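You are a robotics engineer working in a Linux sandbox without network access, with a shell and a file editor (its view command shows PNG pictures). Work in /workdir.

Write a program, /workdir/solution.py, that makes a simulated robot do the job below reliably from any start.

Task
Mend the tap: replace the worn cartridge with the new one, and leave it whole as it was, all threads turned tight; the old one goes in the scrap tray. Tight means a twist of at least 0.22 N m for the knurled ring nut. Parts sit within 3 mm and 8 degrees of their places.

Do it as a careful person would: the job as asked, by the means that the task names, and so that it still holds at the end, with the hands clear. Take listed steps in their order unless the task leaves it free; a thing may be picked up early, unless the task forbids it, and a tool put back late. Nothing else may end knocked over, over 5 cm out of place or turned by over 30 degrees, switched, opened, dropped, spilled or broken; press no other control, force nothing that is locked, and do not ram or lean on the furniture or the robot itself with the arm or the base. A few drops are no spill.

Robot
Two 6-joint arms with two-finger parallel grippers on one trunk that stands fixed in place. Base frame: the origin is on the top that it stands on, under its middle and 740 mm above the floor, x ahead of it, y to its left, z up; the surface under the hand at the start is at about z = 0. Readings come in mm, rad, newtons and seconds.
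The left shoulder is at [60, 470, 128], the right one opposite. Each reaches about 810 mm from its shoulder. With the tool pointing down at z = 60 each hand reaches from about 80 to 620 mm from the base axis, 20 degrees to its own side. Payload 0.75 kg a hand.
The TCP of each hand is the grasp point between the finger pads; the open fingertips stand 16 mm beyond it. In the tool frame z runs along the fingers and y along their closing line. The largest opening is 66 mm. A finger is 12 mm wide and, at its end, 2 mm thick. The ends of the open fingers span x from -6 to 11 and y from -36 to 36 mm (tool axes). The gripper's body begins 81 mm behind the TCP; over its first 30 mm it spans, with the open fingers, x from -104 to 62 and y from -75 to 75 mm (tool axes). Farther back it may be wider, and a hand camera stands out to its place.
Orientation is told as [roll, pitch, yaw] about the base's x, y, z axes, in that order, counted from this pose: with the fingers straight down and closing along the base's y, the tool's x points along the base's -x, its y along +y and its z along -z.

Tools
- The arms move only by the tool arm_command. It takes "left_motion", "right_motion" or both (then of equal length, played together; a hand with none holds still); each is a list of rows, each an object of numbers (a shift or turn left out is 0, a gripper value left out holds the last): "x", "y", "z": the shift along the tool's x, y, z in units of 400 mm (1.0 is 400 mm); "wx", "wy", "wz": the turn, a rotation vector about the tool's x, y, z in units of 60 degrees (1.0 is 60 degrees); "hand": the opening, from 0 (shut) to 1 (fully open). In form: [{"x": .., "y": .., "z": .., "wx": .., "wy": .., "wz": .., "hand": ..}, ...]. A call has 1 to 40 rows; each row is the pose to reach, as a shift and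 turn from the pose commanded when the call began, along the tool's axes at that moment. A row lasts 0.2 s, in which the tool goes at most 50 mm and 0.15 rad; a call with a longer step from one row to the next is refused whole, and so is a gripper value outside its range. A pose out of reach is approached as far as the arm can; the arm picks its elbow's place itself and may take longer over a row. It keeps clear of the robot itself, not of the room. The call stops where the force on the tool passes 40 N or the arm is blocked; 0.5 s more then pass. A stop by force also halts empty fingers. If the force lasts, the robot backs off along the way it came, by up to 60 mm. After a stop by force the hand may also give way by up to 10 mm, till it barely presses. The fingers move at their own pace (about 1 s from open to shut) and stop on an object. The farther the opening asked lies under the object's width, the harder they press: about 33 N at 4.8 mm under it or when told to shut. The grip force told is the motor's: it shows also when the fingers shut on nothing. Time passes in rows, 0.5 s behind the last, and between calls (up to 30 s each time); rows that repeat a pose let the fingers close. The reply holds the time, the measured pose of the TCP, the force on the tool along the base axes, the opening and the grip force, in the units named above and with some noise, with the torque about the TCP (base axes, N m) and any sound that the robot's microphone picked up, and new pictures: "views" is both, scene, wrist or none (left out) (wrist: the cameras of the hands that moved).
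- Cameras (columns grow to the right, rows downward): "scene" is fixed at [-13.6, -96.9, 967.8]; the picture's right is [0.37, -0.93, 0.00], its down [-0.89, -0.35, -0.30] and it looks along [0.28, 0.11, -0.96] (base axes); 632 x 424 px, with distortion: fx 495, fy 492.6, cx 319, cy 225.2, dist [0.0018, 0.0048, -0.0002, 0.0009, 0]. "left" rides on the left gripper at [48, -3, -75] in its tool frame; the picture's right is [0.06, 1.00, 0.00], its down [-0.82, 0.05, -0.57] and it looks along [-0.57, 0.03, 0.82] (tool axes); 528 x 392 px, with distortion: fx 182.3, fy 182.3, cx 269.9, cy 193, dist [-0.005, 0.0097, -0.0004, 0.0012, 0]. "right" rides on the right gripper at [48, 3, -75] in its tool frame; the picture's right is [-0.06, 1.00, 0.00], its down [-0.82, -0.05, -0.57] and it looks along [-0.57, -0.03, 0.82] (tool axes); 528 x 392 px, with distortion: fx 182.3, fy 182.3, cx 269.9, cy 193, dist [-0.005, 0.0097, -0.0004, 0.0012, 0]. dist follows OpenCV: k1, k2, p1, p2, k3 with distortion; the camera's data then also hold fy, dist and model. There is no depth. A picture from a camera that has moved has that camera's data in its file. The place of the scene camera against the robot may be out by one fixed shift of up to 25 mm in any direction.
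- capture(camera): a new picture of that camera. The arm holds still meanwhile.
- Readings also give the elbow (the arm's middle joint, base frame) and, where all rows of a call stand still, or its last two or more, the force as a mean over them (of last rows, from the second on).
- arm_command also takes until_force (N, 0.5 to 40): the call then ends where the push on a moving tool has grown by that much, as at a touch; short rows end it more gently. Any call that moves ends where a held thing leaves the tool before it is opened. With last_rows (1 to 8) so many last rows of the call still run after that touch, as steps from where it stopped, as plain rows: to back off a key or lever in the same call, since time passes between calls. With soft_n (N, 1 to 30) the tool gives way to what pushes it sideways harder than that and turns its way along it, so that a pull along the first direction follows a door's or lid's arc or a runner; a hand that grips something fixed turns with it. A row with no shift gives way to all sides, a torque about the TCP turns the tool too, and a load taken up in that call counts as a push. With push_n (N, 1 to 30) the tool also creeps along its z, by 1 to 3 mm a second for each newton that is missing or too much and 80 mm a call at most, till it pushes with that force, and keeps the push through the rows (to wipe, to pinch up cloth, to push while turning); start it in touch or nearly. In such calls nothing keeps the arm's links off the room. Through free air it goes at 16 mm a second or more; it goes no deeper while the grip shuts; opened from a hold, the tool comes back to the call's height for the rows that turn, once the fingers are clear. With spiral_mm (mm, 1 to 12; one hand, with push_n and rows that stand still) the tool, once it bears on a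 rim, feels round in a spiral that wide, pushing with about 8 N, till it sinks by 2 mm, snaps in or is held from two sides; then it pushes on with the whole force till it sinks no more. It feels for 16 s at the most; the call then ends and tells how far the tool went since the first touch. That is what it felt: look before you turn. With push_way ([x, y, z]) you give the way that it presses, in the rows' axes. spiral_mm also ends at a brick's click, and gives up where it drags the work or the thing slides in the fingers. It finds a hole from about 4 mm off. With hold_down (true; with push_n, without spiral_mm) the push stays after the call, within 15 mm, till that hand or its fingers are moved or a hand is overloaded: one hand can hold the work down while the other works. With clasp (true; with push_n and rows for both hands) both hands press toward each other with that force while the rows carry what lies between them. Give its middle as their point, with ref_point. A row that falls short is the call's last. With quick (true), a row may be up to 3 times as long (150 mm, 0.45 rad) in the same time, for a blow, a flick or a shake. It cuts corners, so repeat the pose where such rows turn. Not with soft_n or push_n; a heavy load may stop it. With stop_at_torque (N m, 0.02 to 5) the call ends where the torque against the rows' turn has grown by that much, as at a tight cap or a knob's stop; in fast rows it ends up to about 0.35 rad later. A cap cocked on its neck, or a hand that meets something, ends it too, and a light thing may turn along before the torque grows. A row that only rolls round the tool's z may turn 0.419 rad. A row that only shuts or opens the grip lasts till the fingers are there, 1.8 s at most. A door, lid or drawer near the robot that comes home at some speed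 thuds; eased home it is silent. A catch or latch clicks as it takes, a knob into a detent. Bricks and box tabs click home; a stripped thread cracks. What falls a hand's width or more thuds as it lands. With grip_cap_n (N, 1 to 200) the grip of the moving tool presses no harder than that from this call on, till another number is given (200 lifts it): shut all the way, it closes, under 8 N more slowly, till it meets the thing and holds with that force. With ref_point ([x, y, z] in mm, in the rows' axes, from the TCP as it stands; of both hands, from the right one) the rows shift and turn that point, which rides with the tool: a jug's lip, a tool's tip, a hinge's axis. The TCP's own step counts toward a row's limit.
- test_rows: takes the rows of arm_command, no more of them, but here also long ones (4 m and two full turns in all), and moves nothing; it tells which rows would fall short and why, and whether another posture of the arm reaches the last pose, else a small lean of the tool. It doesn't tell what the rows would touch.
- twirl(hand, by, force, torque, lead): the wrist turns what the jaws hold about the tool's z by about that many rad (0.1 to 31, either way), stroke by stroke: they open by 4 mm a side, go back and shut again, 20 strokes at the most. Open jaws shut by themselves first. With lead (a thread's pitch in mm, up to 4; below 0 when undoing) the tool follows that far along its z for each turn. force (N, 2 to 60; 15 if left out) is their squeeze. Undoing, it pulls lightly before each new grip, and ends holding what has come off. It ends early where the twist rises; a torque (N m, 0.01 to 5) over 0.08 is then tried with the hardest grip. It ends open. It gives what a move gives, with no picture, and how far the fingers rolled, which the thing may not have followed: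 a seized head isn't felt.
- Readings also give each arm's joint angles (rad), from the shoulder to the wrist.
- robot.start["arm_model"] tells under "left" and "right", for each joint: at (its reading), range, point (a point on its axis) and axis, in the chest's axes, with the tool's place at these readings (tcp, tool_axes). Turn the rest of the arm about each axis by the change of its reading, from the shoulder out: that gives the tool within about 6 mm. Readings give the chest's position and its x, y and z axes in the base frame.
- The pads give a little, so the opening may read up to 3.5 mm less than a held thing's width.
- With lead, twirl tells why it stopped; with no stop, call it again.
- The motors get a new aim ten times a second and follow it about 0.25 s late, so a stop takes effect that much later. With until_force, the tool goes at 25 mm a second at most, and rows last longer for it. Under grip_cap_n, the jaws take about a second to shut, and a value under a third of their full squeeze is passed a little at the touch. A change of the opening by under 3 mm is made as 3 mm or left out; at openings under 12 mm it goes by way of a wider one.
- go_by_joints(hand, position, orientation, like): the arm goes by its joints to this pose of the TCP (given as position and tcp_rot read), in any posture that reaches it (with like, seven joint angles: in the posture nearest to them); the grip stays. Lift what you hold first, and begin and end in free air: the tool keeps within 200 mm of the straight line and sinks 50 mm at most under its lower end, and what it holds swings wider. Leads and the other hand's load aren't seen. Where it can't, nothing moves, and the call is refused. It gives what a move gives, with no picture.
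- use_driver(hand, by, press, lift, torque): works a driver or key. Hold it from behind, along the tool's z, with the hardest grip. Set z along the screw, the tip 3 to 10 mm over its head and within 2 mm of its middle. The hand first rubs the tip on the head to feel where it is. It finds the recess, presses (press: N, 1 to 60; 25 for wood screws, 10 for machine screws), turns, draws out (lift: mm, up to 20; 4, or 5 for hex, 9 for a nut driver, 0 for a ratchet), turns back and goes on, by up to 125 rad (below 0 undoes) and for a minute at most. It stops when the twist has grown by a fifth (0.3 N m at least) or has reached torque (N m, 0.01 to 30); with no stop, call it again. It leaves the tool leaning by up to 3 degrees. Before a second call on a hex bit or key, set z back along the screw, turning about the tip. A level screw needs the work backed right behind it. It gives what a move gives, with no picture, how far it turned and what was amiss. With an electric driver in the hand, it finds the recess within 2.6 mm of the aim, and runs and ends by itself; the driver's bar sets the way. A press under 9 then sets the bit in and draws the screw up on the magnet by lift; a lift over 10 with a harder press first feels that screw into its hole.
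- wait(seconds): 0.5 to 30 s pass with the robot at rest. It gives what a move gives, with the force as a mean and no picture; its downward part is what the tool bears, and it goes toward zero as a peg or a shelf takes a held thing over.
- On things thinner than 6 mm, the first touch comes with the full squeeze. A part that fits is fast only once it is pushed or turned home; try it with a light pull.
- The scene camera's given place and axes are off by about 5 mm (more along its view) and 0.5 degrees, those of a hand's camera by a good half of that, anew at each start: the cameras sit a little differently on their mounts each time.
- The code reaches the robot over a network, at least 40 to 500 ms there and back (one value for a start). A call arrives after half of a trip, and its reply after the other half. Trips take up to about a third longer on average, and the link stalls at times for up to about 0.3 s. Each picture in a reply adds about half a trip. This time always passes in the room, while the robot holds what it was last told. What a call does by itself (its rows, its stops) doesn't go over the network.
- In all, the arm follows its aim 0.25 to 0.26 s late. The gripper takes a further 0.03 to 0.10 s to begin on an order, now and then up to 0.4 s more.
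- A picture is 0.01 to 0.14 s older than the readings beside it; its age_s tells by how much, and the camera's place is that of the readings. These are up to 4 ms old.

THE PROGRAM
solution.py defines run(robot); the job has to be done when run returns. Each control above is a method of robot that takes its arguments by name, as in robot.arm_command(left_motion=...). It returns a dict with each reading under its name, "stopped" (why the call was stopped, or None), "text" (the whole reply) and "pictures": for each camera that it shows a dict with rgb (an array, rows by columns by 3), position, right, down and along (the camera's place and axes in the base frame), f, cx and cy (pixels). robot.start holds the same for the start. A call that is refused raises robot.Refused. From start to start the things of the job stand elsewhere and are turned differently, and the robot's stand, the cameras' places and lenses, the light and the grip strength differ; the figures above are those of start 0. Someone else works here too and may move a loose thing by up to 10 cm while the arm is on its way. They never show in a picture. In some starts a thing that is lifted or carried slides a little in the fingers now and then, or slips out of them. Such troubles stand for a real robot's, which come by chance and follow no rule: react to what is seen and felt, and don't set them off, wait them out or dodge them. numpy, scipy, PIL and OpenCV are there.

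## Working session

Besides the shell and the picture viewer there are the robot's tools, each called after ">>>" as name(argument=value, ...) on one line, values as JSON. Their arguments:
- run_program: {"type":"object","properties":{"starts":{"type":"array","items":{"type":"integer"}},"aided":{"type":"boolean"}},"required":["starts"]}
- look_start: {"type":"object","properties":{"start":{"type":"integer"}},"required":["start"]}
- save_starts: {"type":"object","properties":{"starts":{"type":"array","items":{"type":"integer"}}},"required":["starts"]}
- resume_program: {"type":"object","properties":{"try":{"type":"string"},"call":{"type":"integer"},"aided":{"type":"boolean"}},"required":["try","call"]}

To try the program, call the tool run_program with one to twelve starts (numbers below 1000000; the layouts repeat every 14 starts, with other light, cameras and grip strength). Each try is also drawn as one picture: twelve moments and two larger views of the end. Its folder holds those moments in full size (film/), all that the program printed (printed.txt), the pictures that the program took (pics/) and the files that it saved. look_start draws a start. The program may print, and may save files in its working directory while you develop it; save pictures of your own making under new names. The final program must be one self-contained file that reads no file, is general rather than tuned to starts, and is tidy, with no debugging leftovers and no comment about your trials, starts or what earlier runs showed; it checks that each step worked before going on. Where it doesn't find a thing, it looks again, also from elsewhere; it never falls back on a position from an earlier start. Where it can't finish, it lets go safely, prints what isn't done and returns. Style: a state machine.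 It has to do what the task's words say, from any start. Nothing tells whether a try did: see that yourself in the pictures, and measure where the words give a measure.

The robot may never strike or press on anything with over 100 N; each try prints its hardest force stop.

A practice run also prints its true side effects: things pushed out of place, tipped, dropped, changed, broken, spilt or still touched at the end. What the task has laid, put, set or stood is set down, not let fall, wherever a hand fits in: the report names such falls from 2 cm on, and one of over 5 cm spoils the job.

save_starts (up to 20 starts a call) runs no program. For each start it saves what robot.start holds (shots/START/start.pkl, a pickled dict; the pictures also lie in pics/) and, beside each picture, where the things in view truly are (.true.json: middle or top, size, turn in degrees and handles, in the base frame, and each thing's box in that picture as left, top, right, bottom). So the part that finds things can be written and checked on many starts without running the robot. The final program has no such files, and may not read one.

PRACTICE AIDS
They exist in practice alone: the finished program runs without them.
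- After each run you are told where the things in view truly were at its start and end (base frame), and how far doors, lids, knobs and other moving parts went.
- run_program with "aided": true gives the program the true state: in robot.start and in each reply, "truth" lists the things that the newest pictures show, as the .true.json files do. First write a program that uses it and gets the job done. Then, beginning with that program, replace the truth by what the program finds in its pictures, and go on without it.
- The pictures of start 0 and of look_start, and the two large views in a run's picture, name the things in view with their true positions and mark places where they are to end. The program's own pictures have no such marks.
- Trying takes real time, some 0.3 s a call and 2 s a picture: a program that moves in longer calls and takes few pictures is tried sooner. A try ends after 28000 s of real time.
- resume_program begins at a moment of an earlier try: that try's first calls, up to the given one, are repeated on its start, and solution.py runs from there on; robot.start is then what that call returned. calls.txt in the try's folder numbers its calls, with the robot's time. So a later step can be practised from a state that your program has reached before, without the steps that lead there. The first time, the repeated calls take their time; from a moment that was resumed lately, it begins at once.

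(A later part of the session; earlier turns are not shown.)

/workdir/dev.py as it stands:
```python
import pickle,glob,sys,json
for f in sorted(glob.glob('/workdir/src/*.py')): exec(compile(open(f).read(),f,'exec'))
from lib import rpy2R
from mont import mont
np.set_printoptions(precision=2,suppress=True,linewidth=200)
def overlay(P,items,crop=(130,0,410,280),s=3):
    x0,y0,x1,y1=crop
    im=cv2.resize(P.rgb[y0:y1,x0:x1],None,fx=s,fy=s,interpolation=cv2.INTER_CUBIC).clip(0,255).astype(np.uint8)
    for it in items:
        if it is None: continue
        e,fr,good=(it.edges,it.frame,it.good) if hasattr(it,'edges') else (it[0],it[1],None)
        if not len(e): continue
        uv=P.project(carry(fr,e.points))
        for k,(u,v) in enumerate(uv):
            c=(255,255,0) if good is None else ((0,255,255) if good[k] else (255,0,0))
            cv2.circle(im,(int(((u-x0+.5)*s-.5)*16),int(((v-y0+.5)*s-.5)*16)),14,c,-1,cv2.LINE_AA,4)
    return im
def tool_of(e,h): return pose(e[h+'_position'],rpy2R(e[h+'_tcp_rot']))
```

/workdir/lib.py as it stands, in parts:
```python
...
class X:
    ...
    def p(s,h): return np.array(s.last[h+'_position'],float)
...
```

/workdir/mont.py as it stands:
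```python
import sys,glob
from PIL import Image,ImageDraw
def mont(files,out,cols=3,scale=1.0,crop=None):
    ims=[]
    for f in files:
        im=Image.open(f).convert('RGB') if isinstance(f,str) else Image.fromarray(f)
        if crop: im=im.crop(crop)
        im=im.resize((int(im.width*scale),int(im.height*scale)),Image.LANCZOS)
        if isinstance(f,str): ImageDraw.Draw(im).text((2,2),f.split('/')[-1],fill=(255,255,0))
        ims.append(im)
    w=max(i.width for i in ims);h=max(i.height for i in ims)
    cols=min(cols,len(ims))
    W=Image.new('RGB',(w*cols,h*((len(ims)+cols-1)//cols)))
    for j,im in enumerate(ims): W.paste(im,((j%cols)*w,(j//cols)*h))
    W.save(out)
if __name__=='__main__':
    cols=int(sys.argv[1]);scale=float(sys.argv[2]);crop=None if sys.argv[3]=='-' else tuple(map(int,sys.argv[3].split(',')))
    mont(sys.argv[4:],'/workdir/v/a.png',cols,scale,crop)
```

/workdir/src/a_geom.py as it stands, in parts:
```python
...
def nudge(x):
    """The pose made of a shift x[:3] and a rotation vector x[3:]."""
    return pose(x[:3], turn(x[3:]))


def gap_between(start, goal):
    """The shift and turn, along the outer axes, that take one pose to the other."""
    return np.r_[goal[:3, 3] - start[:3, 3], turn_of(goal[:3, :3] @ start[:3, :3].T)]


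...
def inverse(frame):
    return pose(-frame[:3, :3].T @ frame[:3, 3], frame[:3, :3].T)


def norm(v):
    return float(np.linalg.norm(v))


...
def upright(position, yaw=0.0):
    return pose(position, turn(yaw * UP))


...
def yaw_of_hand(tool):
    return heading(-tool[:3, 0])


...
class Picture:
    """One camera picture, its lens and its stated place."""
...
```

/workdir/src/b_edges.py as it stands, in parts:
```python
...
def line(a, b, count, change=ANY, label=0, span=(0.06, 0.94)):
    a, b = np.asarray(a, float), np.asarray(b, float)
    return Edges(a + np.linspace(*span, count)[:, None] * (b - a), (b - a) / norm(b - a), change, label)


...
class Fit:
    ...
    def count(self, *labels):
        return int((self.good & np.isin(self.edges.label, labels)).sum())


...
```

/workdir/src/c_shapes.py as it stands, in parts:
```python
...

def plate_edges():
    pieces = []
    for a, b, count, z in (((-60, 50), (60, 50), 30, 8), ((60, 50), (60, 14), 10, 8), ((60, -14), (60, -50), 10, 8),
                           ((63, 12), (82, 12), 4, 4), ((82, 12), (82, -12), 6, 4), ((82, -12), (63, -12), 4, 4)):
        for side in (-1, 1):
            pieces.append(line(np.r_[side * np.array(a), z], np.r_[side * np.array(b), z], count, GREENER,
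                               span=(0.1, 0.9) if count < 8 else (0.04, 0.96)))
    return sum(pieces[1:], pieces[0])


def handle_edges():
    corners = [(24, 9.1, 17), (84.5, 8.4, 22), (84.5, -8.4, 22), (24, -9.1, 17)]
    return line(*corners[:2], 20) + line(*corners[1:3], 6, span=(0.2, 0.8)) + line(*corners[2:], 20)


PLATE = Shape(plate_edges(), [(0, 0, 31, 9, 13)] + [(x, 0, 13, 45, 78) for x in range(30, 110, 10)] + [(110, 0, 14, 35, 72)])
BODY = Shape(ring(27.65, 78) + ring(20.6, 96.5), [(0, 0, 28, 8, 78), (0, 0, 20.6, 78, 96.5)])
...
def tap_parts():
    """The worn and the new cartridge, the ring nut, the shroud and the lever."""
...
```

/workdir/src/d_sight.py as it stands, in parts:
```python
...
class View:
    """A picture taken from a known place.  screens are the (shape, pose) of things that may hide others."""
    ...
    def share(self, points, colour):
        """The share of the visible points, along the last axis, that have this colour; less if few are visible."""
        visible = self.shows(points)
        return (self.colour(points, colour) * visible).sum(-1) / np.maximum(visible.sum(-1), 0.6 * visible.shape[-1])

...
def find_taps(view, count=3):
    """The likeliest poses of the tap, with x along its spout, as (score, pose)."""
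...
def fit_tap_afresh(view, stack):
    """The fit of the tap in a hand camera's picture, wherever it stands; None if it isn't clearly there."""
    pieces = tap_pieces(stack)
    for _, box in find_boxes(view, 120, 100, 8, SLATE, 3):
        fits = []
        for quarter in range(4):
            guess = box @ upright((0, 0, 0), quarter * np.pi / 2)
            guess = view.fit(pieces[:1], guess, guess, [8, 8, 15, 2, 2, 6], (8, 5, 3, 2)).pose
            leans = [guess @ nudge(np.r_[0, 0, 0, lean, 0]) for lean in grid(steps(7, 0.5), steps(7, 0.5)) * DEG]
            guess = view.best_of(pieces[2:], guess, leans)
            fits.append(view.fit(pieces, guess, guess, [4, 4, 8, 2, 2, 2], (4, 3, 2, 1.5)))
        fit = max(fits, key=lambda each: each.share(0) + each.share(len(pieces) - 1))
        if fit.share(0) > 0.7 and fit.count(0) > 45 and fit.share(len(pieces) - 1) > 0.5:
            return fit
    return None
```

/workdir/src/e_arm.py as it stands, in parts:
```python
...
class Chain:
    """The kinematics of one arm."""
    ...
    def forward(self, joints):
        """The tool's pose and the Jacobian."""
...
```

```bash
cd /workdir; cat > t4.py <<'E'
from dev import *
import time
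from scipy.optimize import least_squares
parts=tap_parts();stack=[parts[3],parts[4]];ims=[];OUT={}
for d in sorted(glob.glob('runs/013_start*')):
    tap,s,sc,L=pickle.load(open(d+'/cal.pkl','rb'));TAP=upright(tap,-np.pi/2);print(d)
    P=Picture(sc);v=View(P,P.place);print('  scene',[(round(a,2),(b[:2,3]-tap[:2]).round()) for a,b in find_taps(v)])
    S=[]
    for e in L:
        P=Picture(e['pic']);v=View(P,e['reading']@e['mount'],e['reading'],e['gap']);t0=time.process_time()
        f=fit_tap_afresh(v,stack)
        if f is None:
            print('  ',e['side'],e['reading'][:3,3],'none');ims.append(overlay(P,[],(60,0,468,300),1));continue
        true=TAP@inverse(f.pose)@e['reading'];x=gap_between(e['reading'],true);S.append((e['side'],e['joints'],e['reading'],true,f.count(0),f.count(3)))
        print('  ',e['side'],e['reading'][:3,3],round(yaw_of_hand(e['reading'])/DEG),'err',x[:3],x[3:]/DEG,[round(f.share(k),2) for k in range(4)],f.count(0),round(time.process_time()-t0,1))
    OUT[d]=(s,S)
pickle.dump(OUT,open('cal_all.pkl','wb'))
mont(ims[:20],'v/a.png',5)
E
python3 t4.py
```

```text
runs/013_start1
  scene [(0.63, array([12., -4.])), (0.5, array([-165., -103.])), (0.46, array([ 204., -571.]))]
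   left [221.6 329.7 289.1] -90 err [ 3.48  5.9  -5.37] [ 2.31 -0.58  3.06] [0.98, 0.36, 0.74, 0.85] 99 0.7
   right [ 222.  -329.8  287.7] 90 err [-120.02  849.51   -4.54] [  -4.62    1.71 -179.37] [0.96, 0.35, 0.76, 0.73] 98 0.6
   left [165.7  99.1 249.9] -74 err [7.46 3.45 0.53] [ 1.52 -2.21  2.17] [1.0, 0.14, 0.89, 0.92] 95 0.6
   left [165.2 100.1 184.8] -74 err [7.16 3.11 0.62] [ 1.57 -2.18  1.43] [1.0, 0.4, 0.77, 0.88] 82 0.6
   left [165.1  98.9 190.9] 69 err [7.16 3.25 0.5 ] [ 1.88 -2.49  1.27] [1.0, 0.0, 0.76, 0.82] 61 0.6
   left [165.2  98.2 188.6] none
   left [220.  272.3 133.1] -107 err [ 3.61  1.61 -0.57] [ 3.   -1.24  1.22] [0.8, 0.45, 0.91, 0.77] 77 0.6
   left [ 27.6 213.9 132.9] -41 err [16.46 -5.86  1.8 ] [ 1.45 -1.46  1.27] [0.86, 0.64, 0.6, 0.58] 88 0.6
   left [118.8 265.9  62.6] none
   left [292.2  92.4 172.7] 177 err [ 4.47  4.27 -4.66] [ 2.89 -0.01  2.16] [0.75, 0.52, 0.76, 0.71] 70 0.6
   right [138.7 -49.6 250. ] 80 err [-1.54  8.65 -4.73] [ 1.57 -3.44  0.24] [0.99, 0.25, 0.82, 0.84] 72 0.6
   right [132.6 -72.2 178.4] 79 err [-0.29  6.96 -7.53] [ 2.73 -3.56  1.54] [0.9, 0.42, 0.86, 0.74] 74 0.6
runs/013_start13
  scene [(0.64, array([13., -7.])), (0.53, array([-203.,   20.])), (0.39, array([-119., -238.]))]
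   right [ 221.8 -330.5  290.4] 90 err [ -0.64  -6.09 -14.01] [3.03 0.01 2.9 ] [0.89, 0.48, 0.87, 0.86] 75 0.6
   left [219.8 329.7 289.3] -90 err [ -4.87 -10.83  -5.34] [-2.96  1.53 -0.2 ] [0.95, 0.39, 0.97, 0.83] 97 0.6
   right [214.6 -48.5 251.5] 70 err [-0.64 -1.73  1.8 ] [0.18 0.13 2.68] [1.0, 0.0, 0.53, 0.82] 79 0.6
   right [216.2 -50.8 184.5] 70 err [-0.53 -1.2   0.76] [0.13 0.15 2.4 ] [1.0, 0.17, 0.72, 0.73] 59 0.6
   right [215.6 -48.9 191.2] -147 err [ 0.56 -1.5   0.56] [1.11 1.17 2.63] [0.99, 0.3, 0.97, 0.68] 84 0.6
   right [215.5 -48.4 188.8] -74 err [ 0.36 -0.89  0.48] [0.3  1.53 2.72] [1.0, 0.12, 0.67, 0.9] 81 0.6
   right [  69.8 -158.4  135.5] 36 err [ 2.44  2.67 -2.27] [-0.66 -0.34  2.25] [0.78, 0.64, 0.79, 0.69] 64 0.6
   right [ 257.9 -222.1  133.5] none
   right [ 157.2 -209.2   60.6] none
   left [182.6  59.5 249.7] -74 err [-3.53 -1.1  -1.58] [-1.87  3.17 -0.39] [0.99, 0.3, 0.85, 0.88] 93 0.6
   left [174.9  84.4 178.1] -73 err [-3.93 -2.44 -0.9 ] [-1.69  2.99  0.42] [0.9, 0.52, 0.64, 0.9] 85 0.6
runs/013_start2
  scene [(0.48, array([-91., -44.])), (0.47, array([ 173., -398.])), (0.41, array([-1., 97.]))]
   left [219.1 328.9 289.4] -90 err [-6.93 -9.73 -7.07] [-1.99  1.18 -0.8 ] [0.97, 0.55, 0.71, 0.81] 90 0.6
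   right [ 220.8 -329.2  290.6] 90 err [ -7.41   7.87 -10.89] [ 0.8  -2.97  0.33] [0.84, 0.48, 0.93, 0.79] 73 0.6
   left [193.7 212.7 130.8] -117 err [-4.99 -3.29 -1.44] [-0.95  1.77  0.75] [0.77, 0.64, 0.84, 0.71] 77 0.6
   left [ -5.6 181.  135.4] -49 err [ 240.81 -262.6    -3.1 ] [   2.22   -1.55 -179.07] [0.79, 0.55, 0.62, 0.65] 61 0.6
   left [ 93.1 217.4  62.5] none
   left [239.6  23.9 173.4] 169 err [-0.7   3.09 -3.29] [-0.83  3.51  0.12] [0.77, 0.67, 0.72, 0.73] 70 0.6
   right [103.9 -43.5 247.2] 84 err [-5.83  8.99 -6.32] [ 2.12 -2.36  1.41] [0.99, 0.8, 0.78, 0.89] 75 0.6
   right [101.3 -69.7 179.3] 84 err [-2.22  9.69 -7.55] [ 2.49 -2.    2.95] [0.93, 0.4, 0.81, 0.84] 64 0.6
runs/013_start28
  scene [(0.52, array([ -2., -20.])), (0.49, array([ 253., -308.])), (0.46, array([-194.,  -26.]))]
   left [219.2 329.5 288.3] -90 err [ 2.38  0.44 -2.98] [ 0.59 -0.57  1.3 ] [0.88, 0.23, 0.82, 0.86] 90 0.6
   right [ 220.8 -329.4  290. ] 90 err [ -8.94   4.9  -18.43] [ 6.52 -0.93 -4.2 ] [0.88, 0.52, 0.72, 0.86] 76 1.0
   left [215.1  48.5 249.9] -69 err [ 0.61 -1.66 -0.  ] [ 0.29 -1.01  1.24] [0.99, 0.0, 0.58, 0.88] 91 0.6
   left [214.3  49.4 184.7] -70 err [ 0.48 -1.95 -0.17] [ 0.17 -1.03  0.81] [1.0, 0.0, 0.67, 0.86] 81 0.6
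   left [215.3  48.4 192.3] 74 err [ 0.36 -2.1   0.11] [ 0.03 -1.6   0.57] [0.98, 0.0, 0.64, 0.78] 60 0.6
   left [216.5  49.  184.1] none
   left [257.3 225.9 134.4] -103 err [-0.97 -3.33 -0.51] [ 1.13 -1.01  1.18] [0.82, 0.41, 0.79, 0.81] 80 0.6
   left [ 68.4 152.6 134.4] -36 err [ 3.69 -6.84 -2.42] [-0.28 -1.58  0.97] [0.76, 0.55, 0.79, 0.73] 78 0.6
   left [157.2 210.   64.7] none
   left [343.3  52.3 169.3] -178 err [-1.58 -3.3  -3.78] [ 1.14 -0.58  0.48] [0.8, 0.48, 0.73, 0.72] 74 0.6
   right [184.1 -59.3 249.8] 73 err [-9.31  9.43 -0.2 ] [ 4.52  0.84 -3.52] [0.97, 0.5, 0.96, 0.93] 59 0.6
   right [175.2 -84.5 180.4] 73 err [-10.17  10.1   -0.47] [ 4.63  0.55 -4.01] [0.9, 0.39, 0.68, 0.78] 69 0.6
runs/013_start4
  scene [(0.66, array([  1., -16.])), (0.4, array([310.,  44.])), (0.38, array([-161., -376.]))]
   right [ 219.6 -330.1  290.1] 90 err [  2.41  -1.35 -12.88] [ 0.47 -1.16 -4.02] [0.9, 0.48, 0.87, 0.93] 76 0.6
   left [218.4 329.9 291.3] -90 err [-4.93 -8.56 -4.23] [-2.58  1.81 -3.06] [0.85, 0.52, 0.7, 0.85] 87 0.8
   right [214.1 -48.4 249.8] 70 err [ 0.86  3.07 -3.42] [-0.91 -1.74 -4.48] [0.99, 0.0, 0.58, 0.78] 80 0.6
   right [215.4 -48.7 185.3] none
   right [215.2 -49.4 190.2] -147 err [ 1.51  1.71 -4.35] [-0.47 -1.49 -3.79] [0.99, 0.67, 1.0, 0.79] 84 0.6
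   right [215.4 -47.7 187.2] -74 err [ 1.44  2.19 -4.57] [-0.6  -1.36 -3.75] [1.0, 0.27, 0.87, 0.88] 81 0.6
   right [  70.4 -155.7  134.3] 36 err [ 6.19  4.56 -6.36] [-0.76 -2.29 -3.12] [0.8, 0.68, 0.86, 0.74] 67 0.6
   right [ 257.6 -221.1  133.3] none
   right [ 157.2 -209.1   64.3] none
   left [185.8  56.6 247.1] -74 err [-2.51  2.88 -1.77] [-1.32  2.92 -3.07] [1.0, 0.33, 0.88, 0.85] 93 0.6
   left [172.9  86.1 180.3] -73 err [-2.29  1.14 -0.97] [-0.91  2.87 -2.44] [0.86, 0.29, 0.67, 0.85] 83 0.6
runs/013_start46
  scene [(0.66, array([ 4., -4.])), (0.5, array([325.,  65.])), (0.46, array([343., 197.]))]
   right [ 220.2 -330.5  290.7] 90 err [ 1.74  0.55 -7.09] [-0.16 -1.23 -4.56] [0.95, 0.52, 0.87, 0.88] 80 0.6
   left [220.2 330.1 291.3] -90 err [-4.7  -5.54 -3.4 ] [-2.16  1.92 -3.16] [0.81, 0.48, 0.7, 0.85] 83 0.8
   right [215.1 -49.1 248.3] 70 err [ 0.36  2.68 -1.57] [-0.73 -2.14 -4.66] [0.96, 0.0, 0.55, 0.8] 78 0.6
   right [215.2 -50.6 185.7] 70 err [ 0.78  2.03 -3.29] [-0.77 -2.05 -4.27] [0.92, 0.25, 0.6, 0.7] 49 0.6
   right [215.1 -48.4 192.8] -147 err [ 2.08  2.12 -2.19] [-0.53 -1.   -4.13] [0.94, 0.3, 0.67, 0.72] 80 0.6
   right [215.5 -49.5 183.8] -73 err [ 1.71  2.09 -3.76] [-0.91 -1.18 -3.93] [0.99, 0.18, 0.79, 0.83] 77 0.6
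   right [  68.1 -157.1  136.1] 36 err [ 5.71  4.08 -5.84] [-0.66 -2.7  -3.24] [0.77, 0.82, 0.84, 0.68] 65 0.6
   right [ 260.  -224.8  134. ] 104 err [ 0.01  5.17 -4.84] [-0.43 -1.74 -3.64] [0.8, 0.68, 0.78, 0.74] 64 0.6
   right [ 155.7 -208.1   64. ] none
   left [182.6  58.  247. ] -73 err [-2.03  2.19 -2.1 ] [-0.75  3.18 -3.05] [1.0, 0.55, 0.91, 0.86] 94 0.6
   left [174.4  84.4 179.6] -74 err [-2.15  0.99 -1.15] [-0.47  3.13 -2.39] [0.8, 0.52, 0.7, 0.86] 76 0.6
runs/013_start6
  scene [(0.68, array([  4., -10.])), (0.47, array([  79., -157.])), (0.45, array([355., 305.]))]
   right [ 219.8 -331.7  291.1] 90 err [ 1.31  5.4  -7.18] [-1.47 -3.28 -0.58] [0.84, 0.55, 0.9, 0.85] 71 0.7
   left [220.  328.9 291.1] -90 err [-6.58 -7.96 -3.17] [-1.33  0.87 -1.62] [0.88, 0.22, 0.84, 0.84] 90 0.7
   right [214.4 -49.5 250.8] 70 err [-1.64  7.41 -5.98] [-1.01 -3.93 -0.5 ] [0.98, 0.0, 0.61, 0.72] 80 0.6
   right [214.7 -50.3 184.7] none
   right [215.  -49.4 192.1] -147 err [-0.27  6.11 -5.3 ] [ 0.26 -2.86  0.19] [0.98, 0.5, 0.97, 0.83] 84 0.6
   right [214.8 -48.2 183.9] -73 err [ 0.18  6.22 -5.77] [-0.57 -2.37  0.24] [1.0, 0.17, 0.77, 0.85] 81 0.7
   right [  69.3 -157.4  137.5] 36 err [ 3.37 10.98 -8.02] [-0.71 -4.1   1.08] [0.73, 0.91, 0.89, 0.68] 62 0.7
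   right [ 257.2 -224.6  133.6] 103 err [ 1.08  7.36 -4.74] [-1.05 -3.64  1.2 ] [0.78, 0.59, 0.78, 0.77] 63 0.6
   right [ 153.1 -210.2   65.6] none
   left [183.4  60.6 249.4] -74 err [-1.12 -0.37 -3.15] [-0.99  1.71 -2.43] [1.0, 0.25, 0.88, 0.87] 94 0.7
   left [174.9  85.6 178.9] -73 err [-0.66 -2.01 -2.54] [-0.6   1.76 -2.13] [0.93, 0.33, 0.55, 0.82] 88 0.6
runs/013_start9
  scene [(0.53, array([ 4., 43.])), (0.49, array([-221.,  -23.])), (0.47, array([  85., -560.]))]
   left [220.3 329.6 289.6] -90 err [-2.18 -3.23 -3.44] [-1.09  1.21  0.98] [0.84, 0.64, 0.91, 0.89] 86 0.7
   right [ 221.2 -329.3  289.8] 90 err [ 0.23 -0.22 -5.97] [ 3.25 -0.35  3.17] [0.81, 0.74, 0.93, 0.85] 70 0.7
   left [216.2  49.7 251.2] -70 err [-0.92  2.06  0.69] [-0.54  1.35  0.85] [0.98, 0.0, 0.82, 0.88] 88 0.7
   left [215.   49.7 185.2] -70 err [-1.04  1.42  0.4 ] [-0.54  1.36  1.02] [0.99, 0.27, 0.8, 0.89] 81 0.6
   left [214.9  49.6 187. ] 73 err [-0.81  1.31  0.48] [-0.16  1.09  0.87] [1.0, 0.0, 0.76, 0.82] 62 0.7
   left [215.7  49.  188.8] none
   left [257.6 224.7 135.3] -103 err [-3.82 -3.1  -0.98] [-0.65  1.18  2.1 ] [0.78, 0.77, 0.91, 0.87] 77 0.7
   left [ 68.6 153.4 134. ] -36 err [ 291.12 -205.06   -2.39] [   0.55    0.11 -178.27] [0.87, 0.73, 0.67, 0.6] 72 0.6
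   left [156.2 207.9  63.6] none
   left [342.4  51.6 165.8] -178 err [-1.25  1.32 -3.67] [-0.34  2.62  1.07] [0.78, 0.62, 0.79, 0.74] 73 0.6
   right [183.5 -58.7 248.7] 74 err [-4.77  3.49 -0.76] [2.76 0.49 2.47] [0.95, 0.38, 0.85, 0.89] 62 0.6
   right [175.4 -85.6 181.4] 73 err [-4.39  4.41 -1.71] [2.94 0.48 2.49] [0.88, 0.27, 0.85, 0.75] 65 0.6
```

View /workdir/v/a.png

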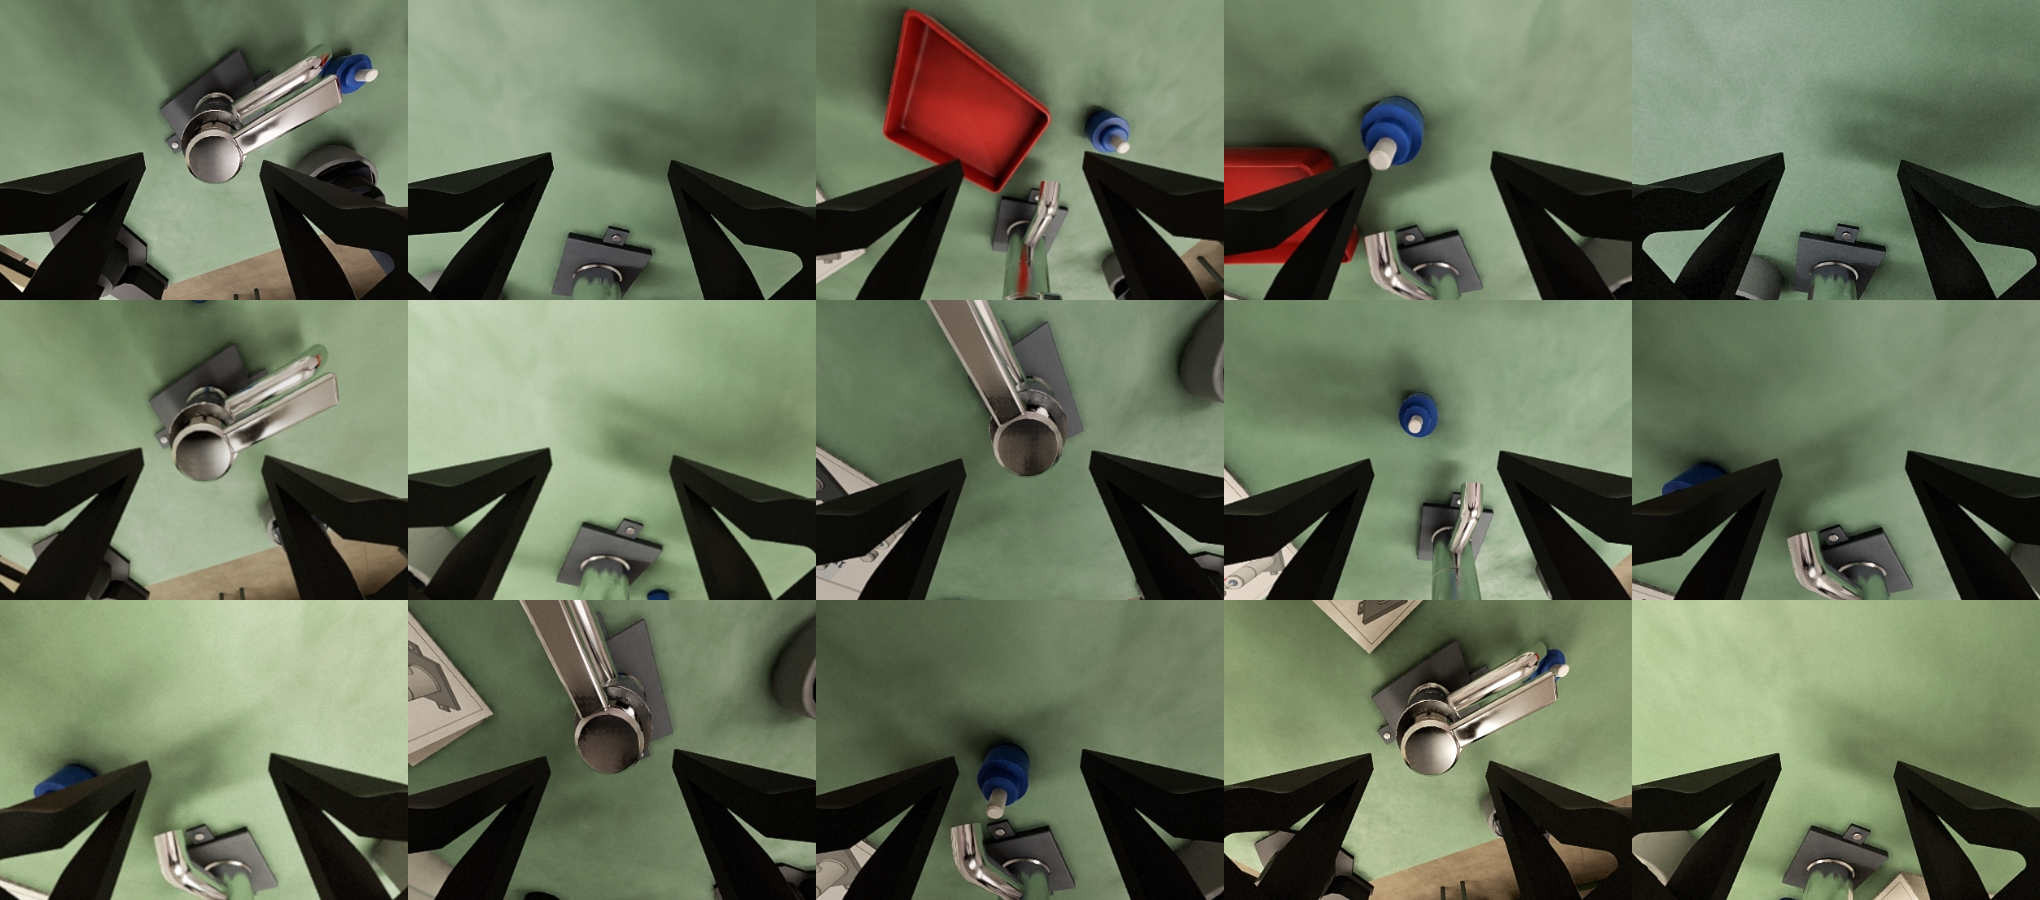

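```bash
cd /workdir; python3 - <<'E'
s=open('src/c_shapes.py').read()
a=s.index('def plate_edges');b=s.index('def handle_edges')
s=s[:a]+'''class Plate(Shape):
    """The tap's foot plate with its two tabs.  The spout, which points along x, is among its solids."""

    def __init__(self):
        pieces = [line(np.r_[side * np.array(a), z], np.r_[side * np.array(b), z], count, GREENER, span=span)
                  for a, b, z, count, span in (((-60, 50), (60, 50), 8, 30, (0.04, 0.96)),
                                               ((60, 50), (60, 14), 8, 10, (0.08, 0.95)),
                                               ((60, -14), (60, -50), 8, 10, (0.05, 0.92)),
                                               ((63, 12), (82, 12), 4, 4, (0.1, 0.85)),
                                               ((82, 12), (82, -12), 4, 6, (0.15, 0.85)),
                                               ((82, -12), (63, -12), 4, 4, (0.15, 0.9)))
                  for side in (-1, 1)]
        spout = [(x, 0, 13, 45, 78) for x in range(30, 110, 10)] + [(110, 0, 14, 35, 72)]
        super().__init__(sum(pieces[1:], pieces[0]), [(0, 0, 31, 9, 13)] + spout)

    def outline(self, eye):
        """Where a side of the plate faces the eye, its lower edge borders on the table."""
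        edges = self.edges[:]
        edges.points = edges.points.copy()
        edges.points[((eye - edges.points) * np.cross(UP, edges.tangents)).sum(1) > 0, 2] = 0.3
        return edges


'''+s[b:]
a=s.index('PLATE = Shape');b=s.index('BODY = ')
s=s[:a]+'PLATE = Plate()\n'+s[b:]
open('src/c_shapes.py','w').write(s)
s=open('src/d_sight.py').read()
s=s.replace("key=lambda each: each.share(0) + each.share(len(pieces) - 1))","key=lambda each: each.good.sum() * each.share())")
open('src/d_sight.py','w').write(s)
E
python3 t4.py | grep -v none | cut -c1-150
cat > t5.py <<'E'
from dev import *
from scipy.optimize import least_squares
OUT=pickle.load(open('cal_all.pkl','rb'))
for d,(s,S) in OUT.items():
    side=S[-3][0];c=Chain(s,side);S=[e for e in S if e[0]==side and norm(gap_between(e[2],e[3])[:3])<40]
    if len(S)<5: continue
    def res(p):
        R=[]
        for _,q,rd,true,n0,n3 in S:
            pred=rd@inverse(c.forward(q)[0])@c.forward(q+p[:6]*DEG)[0]@nudge(np.r_[0,0,0,p[6:8]*DEG,0])
            g=gap_between(inverse(true)@true,np.eye(4));x=gap_between(pred,true);dist=norm(true[:3,3]-S[1][3][:3,3]*[1,1,.5])
            R.append(np.r_[x[:3],x[3:]/DEG]/np.r_[[1+dist/150]*3,[.4]*3])
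        return np.r_[np.concatenate(R),p[:6]/2,p[6:8]/.5]
    r=least_squares(res,np.zeros(8));print(d,side,r.x);print(r.fun[:-8].reshape(-1,6)*[1,1,1,.4,.4,.4])
E
python3 t5.py
```

```text
runs/013_start1
  scene [(0.63, array([12., -4.])), (0.5, array([-165., -103.])), (0.46, array([ 204., -571.]))]
   left [221.6 329.7 289.1] -90 err [ 5.6  7.6 -0.5] [ 2.86 -0.52  2.77] [1.0, 0.5, 0.68, 0.88] 100 0.6
   right [ 222.  -329.8  287.7] 90 err [-119.34  859.23   -0.93] [  -4.58    1.67 -179.6 ] [0.95, 0.39, 0.68, 0.74] 97 0.6
   left [165.7  99.1 249.9] -74 err [7.47 3.46 0.5 ] [ 1.51 -2.2   2.17] [1.0, 0.14, 0.89, 0.92] 94 0.6
   left [165.2 100.1 184.8] -74 err [7.16 3.11 0.55] [ 1.56 -2.18  1.43] [1.0, 0.4, 0.8, 0.88] 82 0.6
   left [165.1  98.9 190.9] 69 err [7.18 3.26 0.47] [ 1.89 -2.48  1.31] [1.0, 0.0, 0.76, 0.81] 62 0.6
   left [220.  272.3 133.1] -107 err [5.56 4.03 0.69] [ 3.11 -1.19  0.87] [1.0, 0.64, 0.86, 0.76] 96 0.6
   left [ 27.6 213.9 132.9] -41 err [9.01 1.69 1.51] [ 0.33 -2.59  0.91] [0.98, 0.73, 0.81, 0.79] 100 0.6
   left [292.2  92.4 172.7] 177 err [ 4.82  3.35 -0.76] [ 2.84 -1.54  1.78] [0.91, 0.33, 0.79, 0.78] 85 0.6
   right [138.7 -49.6 250. ] 80 err [-2.24  7.66 -1.6 ] [ 1.02 -3.51  0.18] [1.0, 0.25, 0.75, 0.84] 71 0.6
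   right [132.6 -72.2 178.4] 79 err [-1.42  6.19 -2.7 ] [ 1.31 -3.62  1.32] [1.0, 0.56, 0.75, 0.71] 82 0.6
runs/013_start13
  scene [(0.64, array([13., -7.])), (0.53, array([-203.,   20.])), (0.39, array([-119., -238.]))]
   right [ 221.8 -330.5  290.4] 90 err [-0.21 -5.16 -1.97] [1.09 0.01 3.03] [1.0, 0.41, 0.76, 0.83] 84 0.6
   left [219.8 329.7 289.3] -90 err [-5.21 -5.84  3.39] [-2.17  1.47 -0.17] [0.98, 0.43, 0.89, 0.82] 100 0.6
   right [214.6 -48.5 251.5] 70 err [-0.63 -1.68  1.79] [0.16 0.13 2.67] [1.0, 0.0, 0.57, 0.81] 79 0.6
   right [216.2 -50.8 184.5] 70 err [-0.51 -1.21  0.76] [0.14 0.16 2.4 ] [1.0, 0.17, 0.72, 0.73] 59 0.6
   right [215.6 -48.9 191.2] -147 err [ 0.55 -1.5   0.51] [1.12 1.17 2.6 ] [0.99, 0.3, 0.97, 0.7] 84 0.6
   right [215.5 -48.4 188.8] -74 err [ 0.35 -0.88  0.5 ] [0.3  1.53 2.73] [1.0, 0.12, 0.73, 0.9] 81 0.6
   right [  69.8 -158.4  135.5] 36 err [-0.58 -1.52  1.  ] [-0.31  0.68  2.73] [0.95, 0.68, 0.71, 0.71] 80 0.6
   right [ 257.9 -222.1  133.5] 104 err [-86.42 344.95  -0.46] [   0.16   -0.89 -177.07] [0.85, 0.59, 0.58, 0.67] 83 0.6
   left [182.6  59.5 249.7] -74 err [-4.51 -1.11  0.52] [-1.41  3.08 -0.1 ] [1.0, 0.4, 0.88, 0.85] 93 0.6
   left [174.9  84.4 178.1] -73 err [-5.08 -1.24  1.09] [-1.28  2.92  0.72] [1.0, 0.43, 0.73, 0.89] 95 0.6
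runs/013_start2
  scene [(0.48, array([-91., -44.])), (0.47, array([ 173., -398.])), (0.41, array([-1., 97.]))]
   left [219.1 328.9 289.4] -90 err [-3.87 -5.19 -0.29] [-1.42  1.3  -0.96] [0.97, 0.41, 0.74, 0.8] 93 0.6
   right [ 220.8 -329.2  290.6] 90 err [-4.77  1.84 -4.44] [ 0.36 -2.95  0.5 ] [0.91, 0.52, 0.9, 0.83] 79 0.6
   left [193.7 212.7 130.8] -117 err [-4.4   1.39  0.1 ] [-0.81  1.89  1.21] [0.91, 0.55, 0.79, 0.76] 90 0.6
   left [ -5.6 181.  135.4] -49 err [-1.68  4.31 -0.95] [0.77 2.07 0.52] [0.98, 0.64, 0.79, 0.72] 100 0.6
   left [239.6  23.9 173.4] 169 err [ 0.36  2.81 -0.49] [-0.81  2.64  0.16] [0.86, 0.52, 0.68, 0.71] 78 0.6
   right [103.9 -43.5 247.2] 84 err [-6.1   9.55 -4.92] [ 1.56 -2.36  1.31] [0.97, 0.6, 0.85, 0.88] 74 0.6
   right [101.3 -69.7 179.3] 84 err [-2.98  8.77 -5.03] [ 1.63 -2.08  2.74] [0.98, 0.55, 0.78, 0.86] 65 0.6
runs/013_start28
  scene [(0.52, array([ -2., -20.])), (0.49, array([ 253., -308.])), (0.46, array([-194.,  -26.]))]
   left [219.2 329.5 288.3] -90 err [1.51 3.66 1.58] [ 0.95 -0.6   1.46] [1.0, 0.41, 0.88, 0.86] 101 0.6
   right [ 220.8 -329.4  290. ] 90 err [-6.94  3.72 -1.79] [ 4.4  -1.15 -3.73] [1.0, 0.48, 0.72, 0.82] 85 1.0
   left [215.1  48.5 249.9] -69 err [ 0.57 -1.67  0.04] [ 0.29 -1.02  1.23] [1.0, 0.0, 0.53, 0.88] 91 0.6
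   left [214.3  49.4 184.7] -70 err [ 0.46 -1.97 -0.14] [ 0.19 -1.04  0.81] [1.0, 0.0, 0.67, 0.86] 80 0.6
   left [215.3  48.4 192.3] 74 err [ 0.35 -2.08  0.11] [ 0.01 -1.6   0.56] [1.0, 0.0, 0.64, 0.78] 61 0.6
   left [257.3 225.9 134.4] -103 err [ 0.69 -1.63  0.97] [ 1.42 -0.93  0.78] [0.99, 0.59, 0.79, 0.82] 97 0.6
   left [ 68.4 152.6 134.4] -36 err [-0.38 -2.15 -0.03] [-0.74 -1.05  0.49] [0.98, 0.64, 0.81, 0.77] 101 0.6
   left [343.3  52.3 169.3] -178 err [ 0.1  -1.91 -0.98] [ 1.05 -1.29  1.06] [0.9, 0.38, 0.64, 0.74] 84 0.6
   right [184.1 -59.3 249.8] 73 err [-9.83  9.72  1.63] [ 4.    0.82 -3.68] [1.0, 0.43, 0.93, 0.94] 60 0.6
   right [175.2 -84.5 180.4] 73 err [-11.19   9.12   1.62] [ 4.13  0.54 -4.23] [0.99, 0.44, 0.72, 0.77] 75 0.6
runs/013_start4
  scene [(0.66, array([  1., -16.])), (0.4, array([310.,  44.])), (0.38, array([-161., -376.]))]
   right [ 219.6 -330.1  290.1] 90 err [ 2.35 -0.56 -2.42] [-1.24 -1.26 -3.99] [1.0, 0.43, 0.83, 0.91] 84 0.6
   left [218.4 329.9 291.3] -90 err [-4.1  -3.01 -0.01] [-2.39  1.83 -3.16] [1.0, 0.48, 0.63, 0.84] 102 0.8
   right [214.1 -48.4 249.8] 70 err [ 0.85  3.09 -3.4 ] [-0.92 -1.74 -4.47] [1.0, 0.0, 0.58, 0.77] 80 0.6
   right [215.2 -49.4 190.2] -147 err [ 1.48  1.69 -4.42] [-0.46 -1.51 -3.72] [1.0, 0.56, 1.0, 0.77] 85 0.6
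   right [215.4 -47.7 187.2] -74 err [ 1.44  2.19 -4.58] [-0.61 -1.36 -3.75] [1.0, 0.27, 0.87, 0.87] 81 0.6
   right [  70.4 -155.7  134.3] 36 err [ 2.02  1.42 -3.99] [-0.35 -1.48 -3.05] [0.9, 0.82, 0.73, 0.77] 77 0.6
   right [ 257.6 -221.1  133.3] 103 err [ 3.45  1.02 -2.52] [-1.43 -1.26 -2.7 ] [0.96, 0.68, 0.62, 0.77] 53 0.6
   left [185.8  56.6 247.1] -74 err [-3.07  2.17  0.15] [-0.66  2.93 -2.84] [1.0, 0.4, 0.88, 0.86] 93 0.6
   left [172.9  86.1 180.3] -73 err [-3.29  2.49  0.78] [-0.63  2.85 -2.2 ] [1.0, 0.29, 0.65, 0.82] 95 0.6
runs/013_start46
  scene [(0.66, array([ 4., -4.])), (0.5, array([325.,  65.])), (0.46, array([343., 197.]))]
   right [ 220.2 -330.5  290.7] 90 err [ 2.1  -3.54 -1.27] [-0.65 -1.46 -4.31] [1.0, 0.3, 0.87, 0.87] 84 0.6
   left [220.2 330.1 291.3] -90 err [-4.98 -0.99  0.44] [-1.96  1.94 -3.1 ] [1.0, 0.52, 0.68, 0.85] 102 0.8
   right [215.1 -49.1 248.3] 70 err [ 0.43  2.71 -1.65] [-0.74 -2.11 -4.67] [0.99, 0.0, 0.48, 0.8] 78 0.6
   right [215.2 -50.6 185.7] 70 err [ 0.78  2.04 -3.31] [-0.76 -2.05 -4.29] [0.94, 0.25, 0.64, 0.7] 49 0.6
   right [215.1 -48.4 192.8] -147 err [ 2.09  2.13 -2.17] [-0.52 -1.   -4.16] [0.95, 0.3, 0.67, 0.71] 81 0.6
   right [215.5 -49.5 183.8] -73 err [ 1.72  2.09 -3.78] [-0.91 -1.18 -3.91] [1.0, 0.09, 0.79, 0.82] 77 0.6
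   right [  68.1 -157.1  136.1] 36 err [ 1.82  1.42 -2.5 ] [-0.44 -1.63 -3.18] [0.92, 0.73, 0.72, 0.69] 79 0.6
   right [ 260.  -224.8  134. ] 104 err [ 2.01  1.05 -2.13] [-1.03 -1.54 -3.27] [0.9, 0.45, 0.74, 0.75] 55 0.6
   left [182.6  58.  247. ] -73 err [-2.84  2.04 -0.02] [-0.24  3.13 -2.81] [1.0, 0.45, 0.88, 0.85] 94 0.6
   left [174.4  84.4 179.6] -74 err [-3.09  1.91  0.33] [-0.2   3.09 -2.16] [1.0, 0.52, 0.7, 0.85] 95 0.6
runs/013_start6
  scene [(0.68, array([  4., -10.])), (0.47, array([  79., -157.])), (0.45, array([355., 305.]))]
   right [ 219.8 -331.7  291.1] 90 err [ 1.4   3.97 -1.36] [-2.24 -3.41 -0.43] [1.0, 0.41, 0.86, 0.87] 83 0.6
   left [220.  328.9 291.1] -90 err [-7.65 -2.5   1.98] [-1.04  0.81 -1.5 ] [1.0, 0.43, 0.79, 0.83] 102 0.6
   right [214.4 -49.5 250.8] 70 err [-1.66  7.43 -5.91] [-1.03 -3.93 -0.5 ] [1.0, 0.0, 0.65, 0.7] 82 0.6
   right [215.  -49.4 192.1] -147 err [-0.27  6.1  -5.3 ] [ 0.27 -2.87  0.2 ] [0.96, 0.5, 0.97, 0.83] 82 0.6
   right [214.8 -48.2 183.9] -73 err [ 0.17  6.23 -5.8 ] [-0.58 -2.38  0.25] [1.0, 0.08, 0.77, 0.85] 81 0.6
   right [  69.3 -157.4  137.5] 36 err [-0.47  6.98 -5.09] [-0.29 -3.16  1.43] [0.92, 0.77, 0.66, 0.74] 79 0.6
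   right [ 257.2 -224.6  133.6] 103 err [ 2.35  3.99 -2.72] [-1.46 -3.52  1.47] [0.99, 0.64, 0.61, 0.79] 78 0.6
   left [183.4  60.6 249.4] -74 err [-1.92 -0.34 -0.94] [-0.49  1.66 -2.2 ] [0.99, 0.5, 0.82, 0.92] 93 0.6
   left [174.9  85.6 178.9] -73 err [-1.9  -0.7  -0.54] [-0.21  1.68 -1.83] [1.0, 0.33, 0.55, 0.82] 95 0.6
runs/013_start9
  scene [(0.53, array([ 4., 43.])), (0.49, array([-221.,  -23.])), (0.47, array([  85., -560.]))]
   left [220.3 329.6 289.6] -90 err [-2.46 -0.64  0.65] [-0.73  1.18  1.04] [1.0, 0.55, 1.0, 0.89] 101 0.6
   right [ 221.2 -329.3  289.8] 90 err [ 0.67 -2.5  -1.67] [ 2.84 -0.39  3.27] [1.0, 0.74, 0.9, 0.85] 85 0.6
   left [216.2  49.7 251.2] -70 err [-0.91  2.06  0.63] [-0.54  1.35  0.87] [0.98, 0.0, 0.79, 0.89] 88 0.6
   left [215.   49.7 185.2] -70 err [-1.03  1.4   0.35] [-0.54  1.37  1.03] [1.0, 0.27, 0.8, 0.88] 82 0.6
   left [214.9  49.6 187. ] 73 err [-0.81  1.33  0.45] [-0.18  1.09  0.87] [1.0, 0.0, 0.76, 0.82] 61 0.6
   left [257.6 224.7 135.3] -103 err [-2.13 -0.56  0.61] [-0.37  1.28  1.72] [0.97, 0.86, 0.93, 0.82] 95 0.6
   left [ 68.6 153.4 134. ] -36 err [-2.36  1.94  0.89] [-0.32  1.18  1.45] [0.96, 0.64, 0.74, 0.74] 99 0.6
   left [342.4  51.6 165.8] -178 err [-0.17  1.89 -0.12] [-0.4   1.39  1.25] [0.89, 0.52, 0.85, 0.72] 84 0.6
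   right [183.5 -58.7 248.7] 74 err [-5.36  3.93  0.95] [2.21 0.42 2.34] [1.0, 0.31, 0.85, 0.89] 63 0.6
   right [175.4 -85.6 181.4] 73 err [-5.79  3.2   0.86] [2.27 0.39 2.18] [1.0, 0.27, 0.85, 0.79] 72 0.6
runs/013_start1 left [ 0.33  0.56 -0.7  -2.82  1.33  2.15  0.3  -0.06]
[[ 0.42  0.11 -0.75  0.08  0.11  0.3 ]
 [ 0.3   0.07  0.14 -0.18 -0.05  0.02]
 [ 0.11 -0.06  0.33 -0.18 -0.04 -0.09]
 [ 0.13  0.05  0.27  0.08  0.22 -0.25]
 [-0.02 -0.72 -0.21  0.5  -0.13 -0.05]
 [ 0.51  0.88  0.15 -0.18  0.07 -0.01]
 [-0.34 -0.89 -0.15  0.07  0.21  0.17]]
runs/013_start13 right [-0.49 -0.38  0.4   0.96 -0.15 -3.16  0.6   0.02]
[[ 0.57 -1.66 -0.42  0.3   0.11  0.15]
 [-0.39 -0.18  0.47 -0.09 -0.13 -0.19]
 [-0.36  0.12 -0.07 -0.11 -0.12 -0.23]
 [ 0.37 -0.07 -0.25  0.14  0.05 -0.05]
 [ 0.23  0.36 -0.27 -0.02  0.13  0.08]
 [-0.02  0.    0.41 -0.01  0.17  0.37]]
runs/013_start28 left [ 0.68  0.24 -0.34 -1.42 -0.08  1.64  0.38  0.13]
[[-0.41  0.96  0.23 -0.1   0.06  0.2 ]
 [ 0.26  0.02  0.08  0.01 -0.03 -0.  ]
 [ 0.15 -0.12 -0.05 -0.1  -0.03 -0.1 ]
 [ 0.09 -0.19  0.1  -0.04  0.09 -0.37]
 [-0.6  -0.26  0.26  0.52 -0.12  0.29]
 [-0.58 -0.02 -0.21 -0.32 -0.05  0.01]
 [ 0.06 -0.01 -0.35  0.04  0.11  0.04]]
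runs/013_start4 right [ 0.68  0.64 -0.11 -1.72 -0.34  4.36  0.14  0.13]
[[-0.72 -0.09 -0.23  0.19 -0.07  0.06]
 [-0.33  0.34  0.52 -0.06 -0.08 -0.47]
 [ 0.07 -0.17 -0.07  0.05  0.05 -0.09]
 [ 0.07  0.2  -0.16  0.    0.01 -0.13]
 [ 0.05 -0.19 -0.52 -0.    0.06  0.05]
 [ 0.39  0.32  0.19 -0.23  0.06  0.4 ]]
runs/013_start46 right [ 0.66  0.58 -0.28 -1.64 -0.13  4.68  0.39 -0.15]
[[-0.64 -0.95 -0.2   0.45 -0.05  0.08]
 [-0.45  0.36  0.77 -0.06 -0.18 -0.34]
 [-0.35  0.21 -0.23 -0.11 -0.08 -0.33]
 [ 0.58  0.22  0.56 -0.14  0.11 -0.17]
 [ 0.35  0.25 -0.55  0.    0.01  0.05]
 [ 0.   -0.27 -0.37 -0.09  0.19  0.32]
 [-0.28  0.26 -0.16 -0.23 -0.07  0.21]]
runs/013_start6 right [ 1.77  0.85 -0.16 -3.18 -1.19  1.56  0.75  0.22]
[[-2.07  0.73  0.19 -0.08 -0.17  0.01]
 [-0.51  0.2  -0.17 -0.03 -0.18 -0.13]
 [ 0.35 -0.21  0.15  0.06  0.04 -0.14]
 [ 0.76 -0.08 -0.18 -0.03 -0.   -0.13]
 [-0.53  0.75 -0.72 -0.06  0.08  0.18]
 [-0.6   0.09  0.42 -0.02 -0.07  0.15]]
runs/013_start9 left [-0.51 -0.17  0.17  1.23  0.22  0.62  0.21 -0.12]
[[ 0.09  0.02  0.26  0.16  0.02  0.19]
 [-0.08  0.39  0.04 -0.13 -0.01 -0.01]
 [-0.12  0.07 -0.14 -0.12 -0.02 -0.14]
 [ 0.03  0.02 -0.06 -0.01  0.1  -0.3 ]
 [-0.06 -0.46  0.2   0.28  0.    0.2 ]
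 [-0.48  0.17  0.32 -0.26 -0.03 -0.08]
 [ 0.26  0.34 -0.45 -0.09  0.12  0.18]]
```

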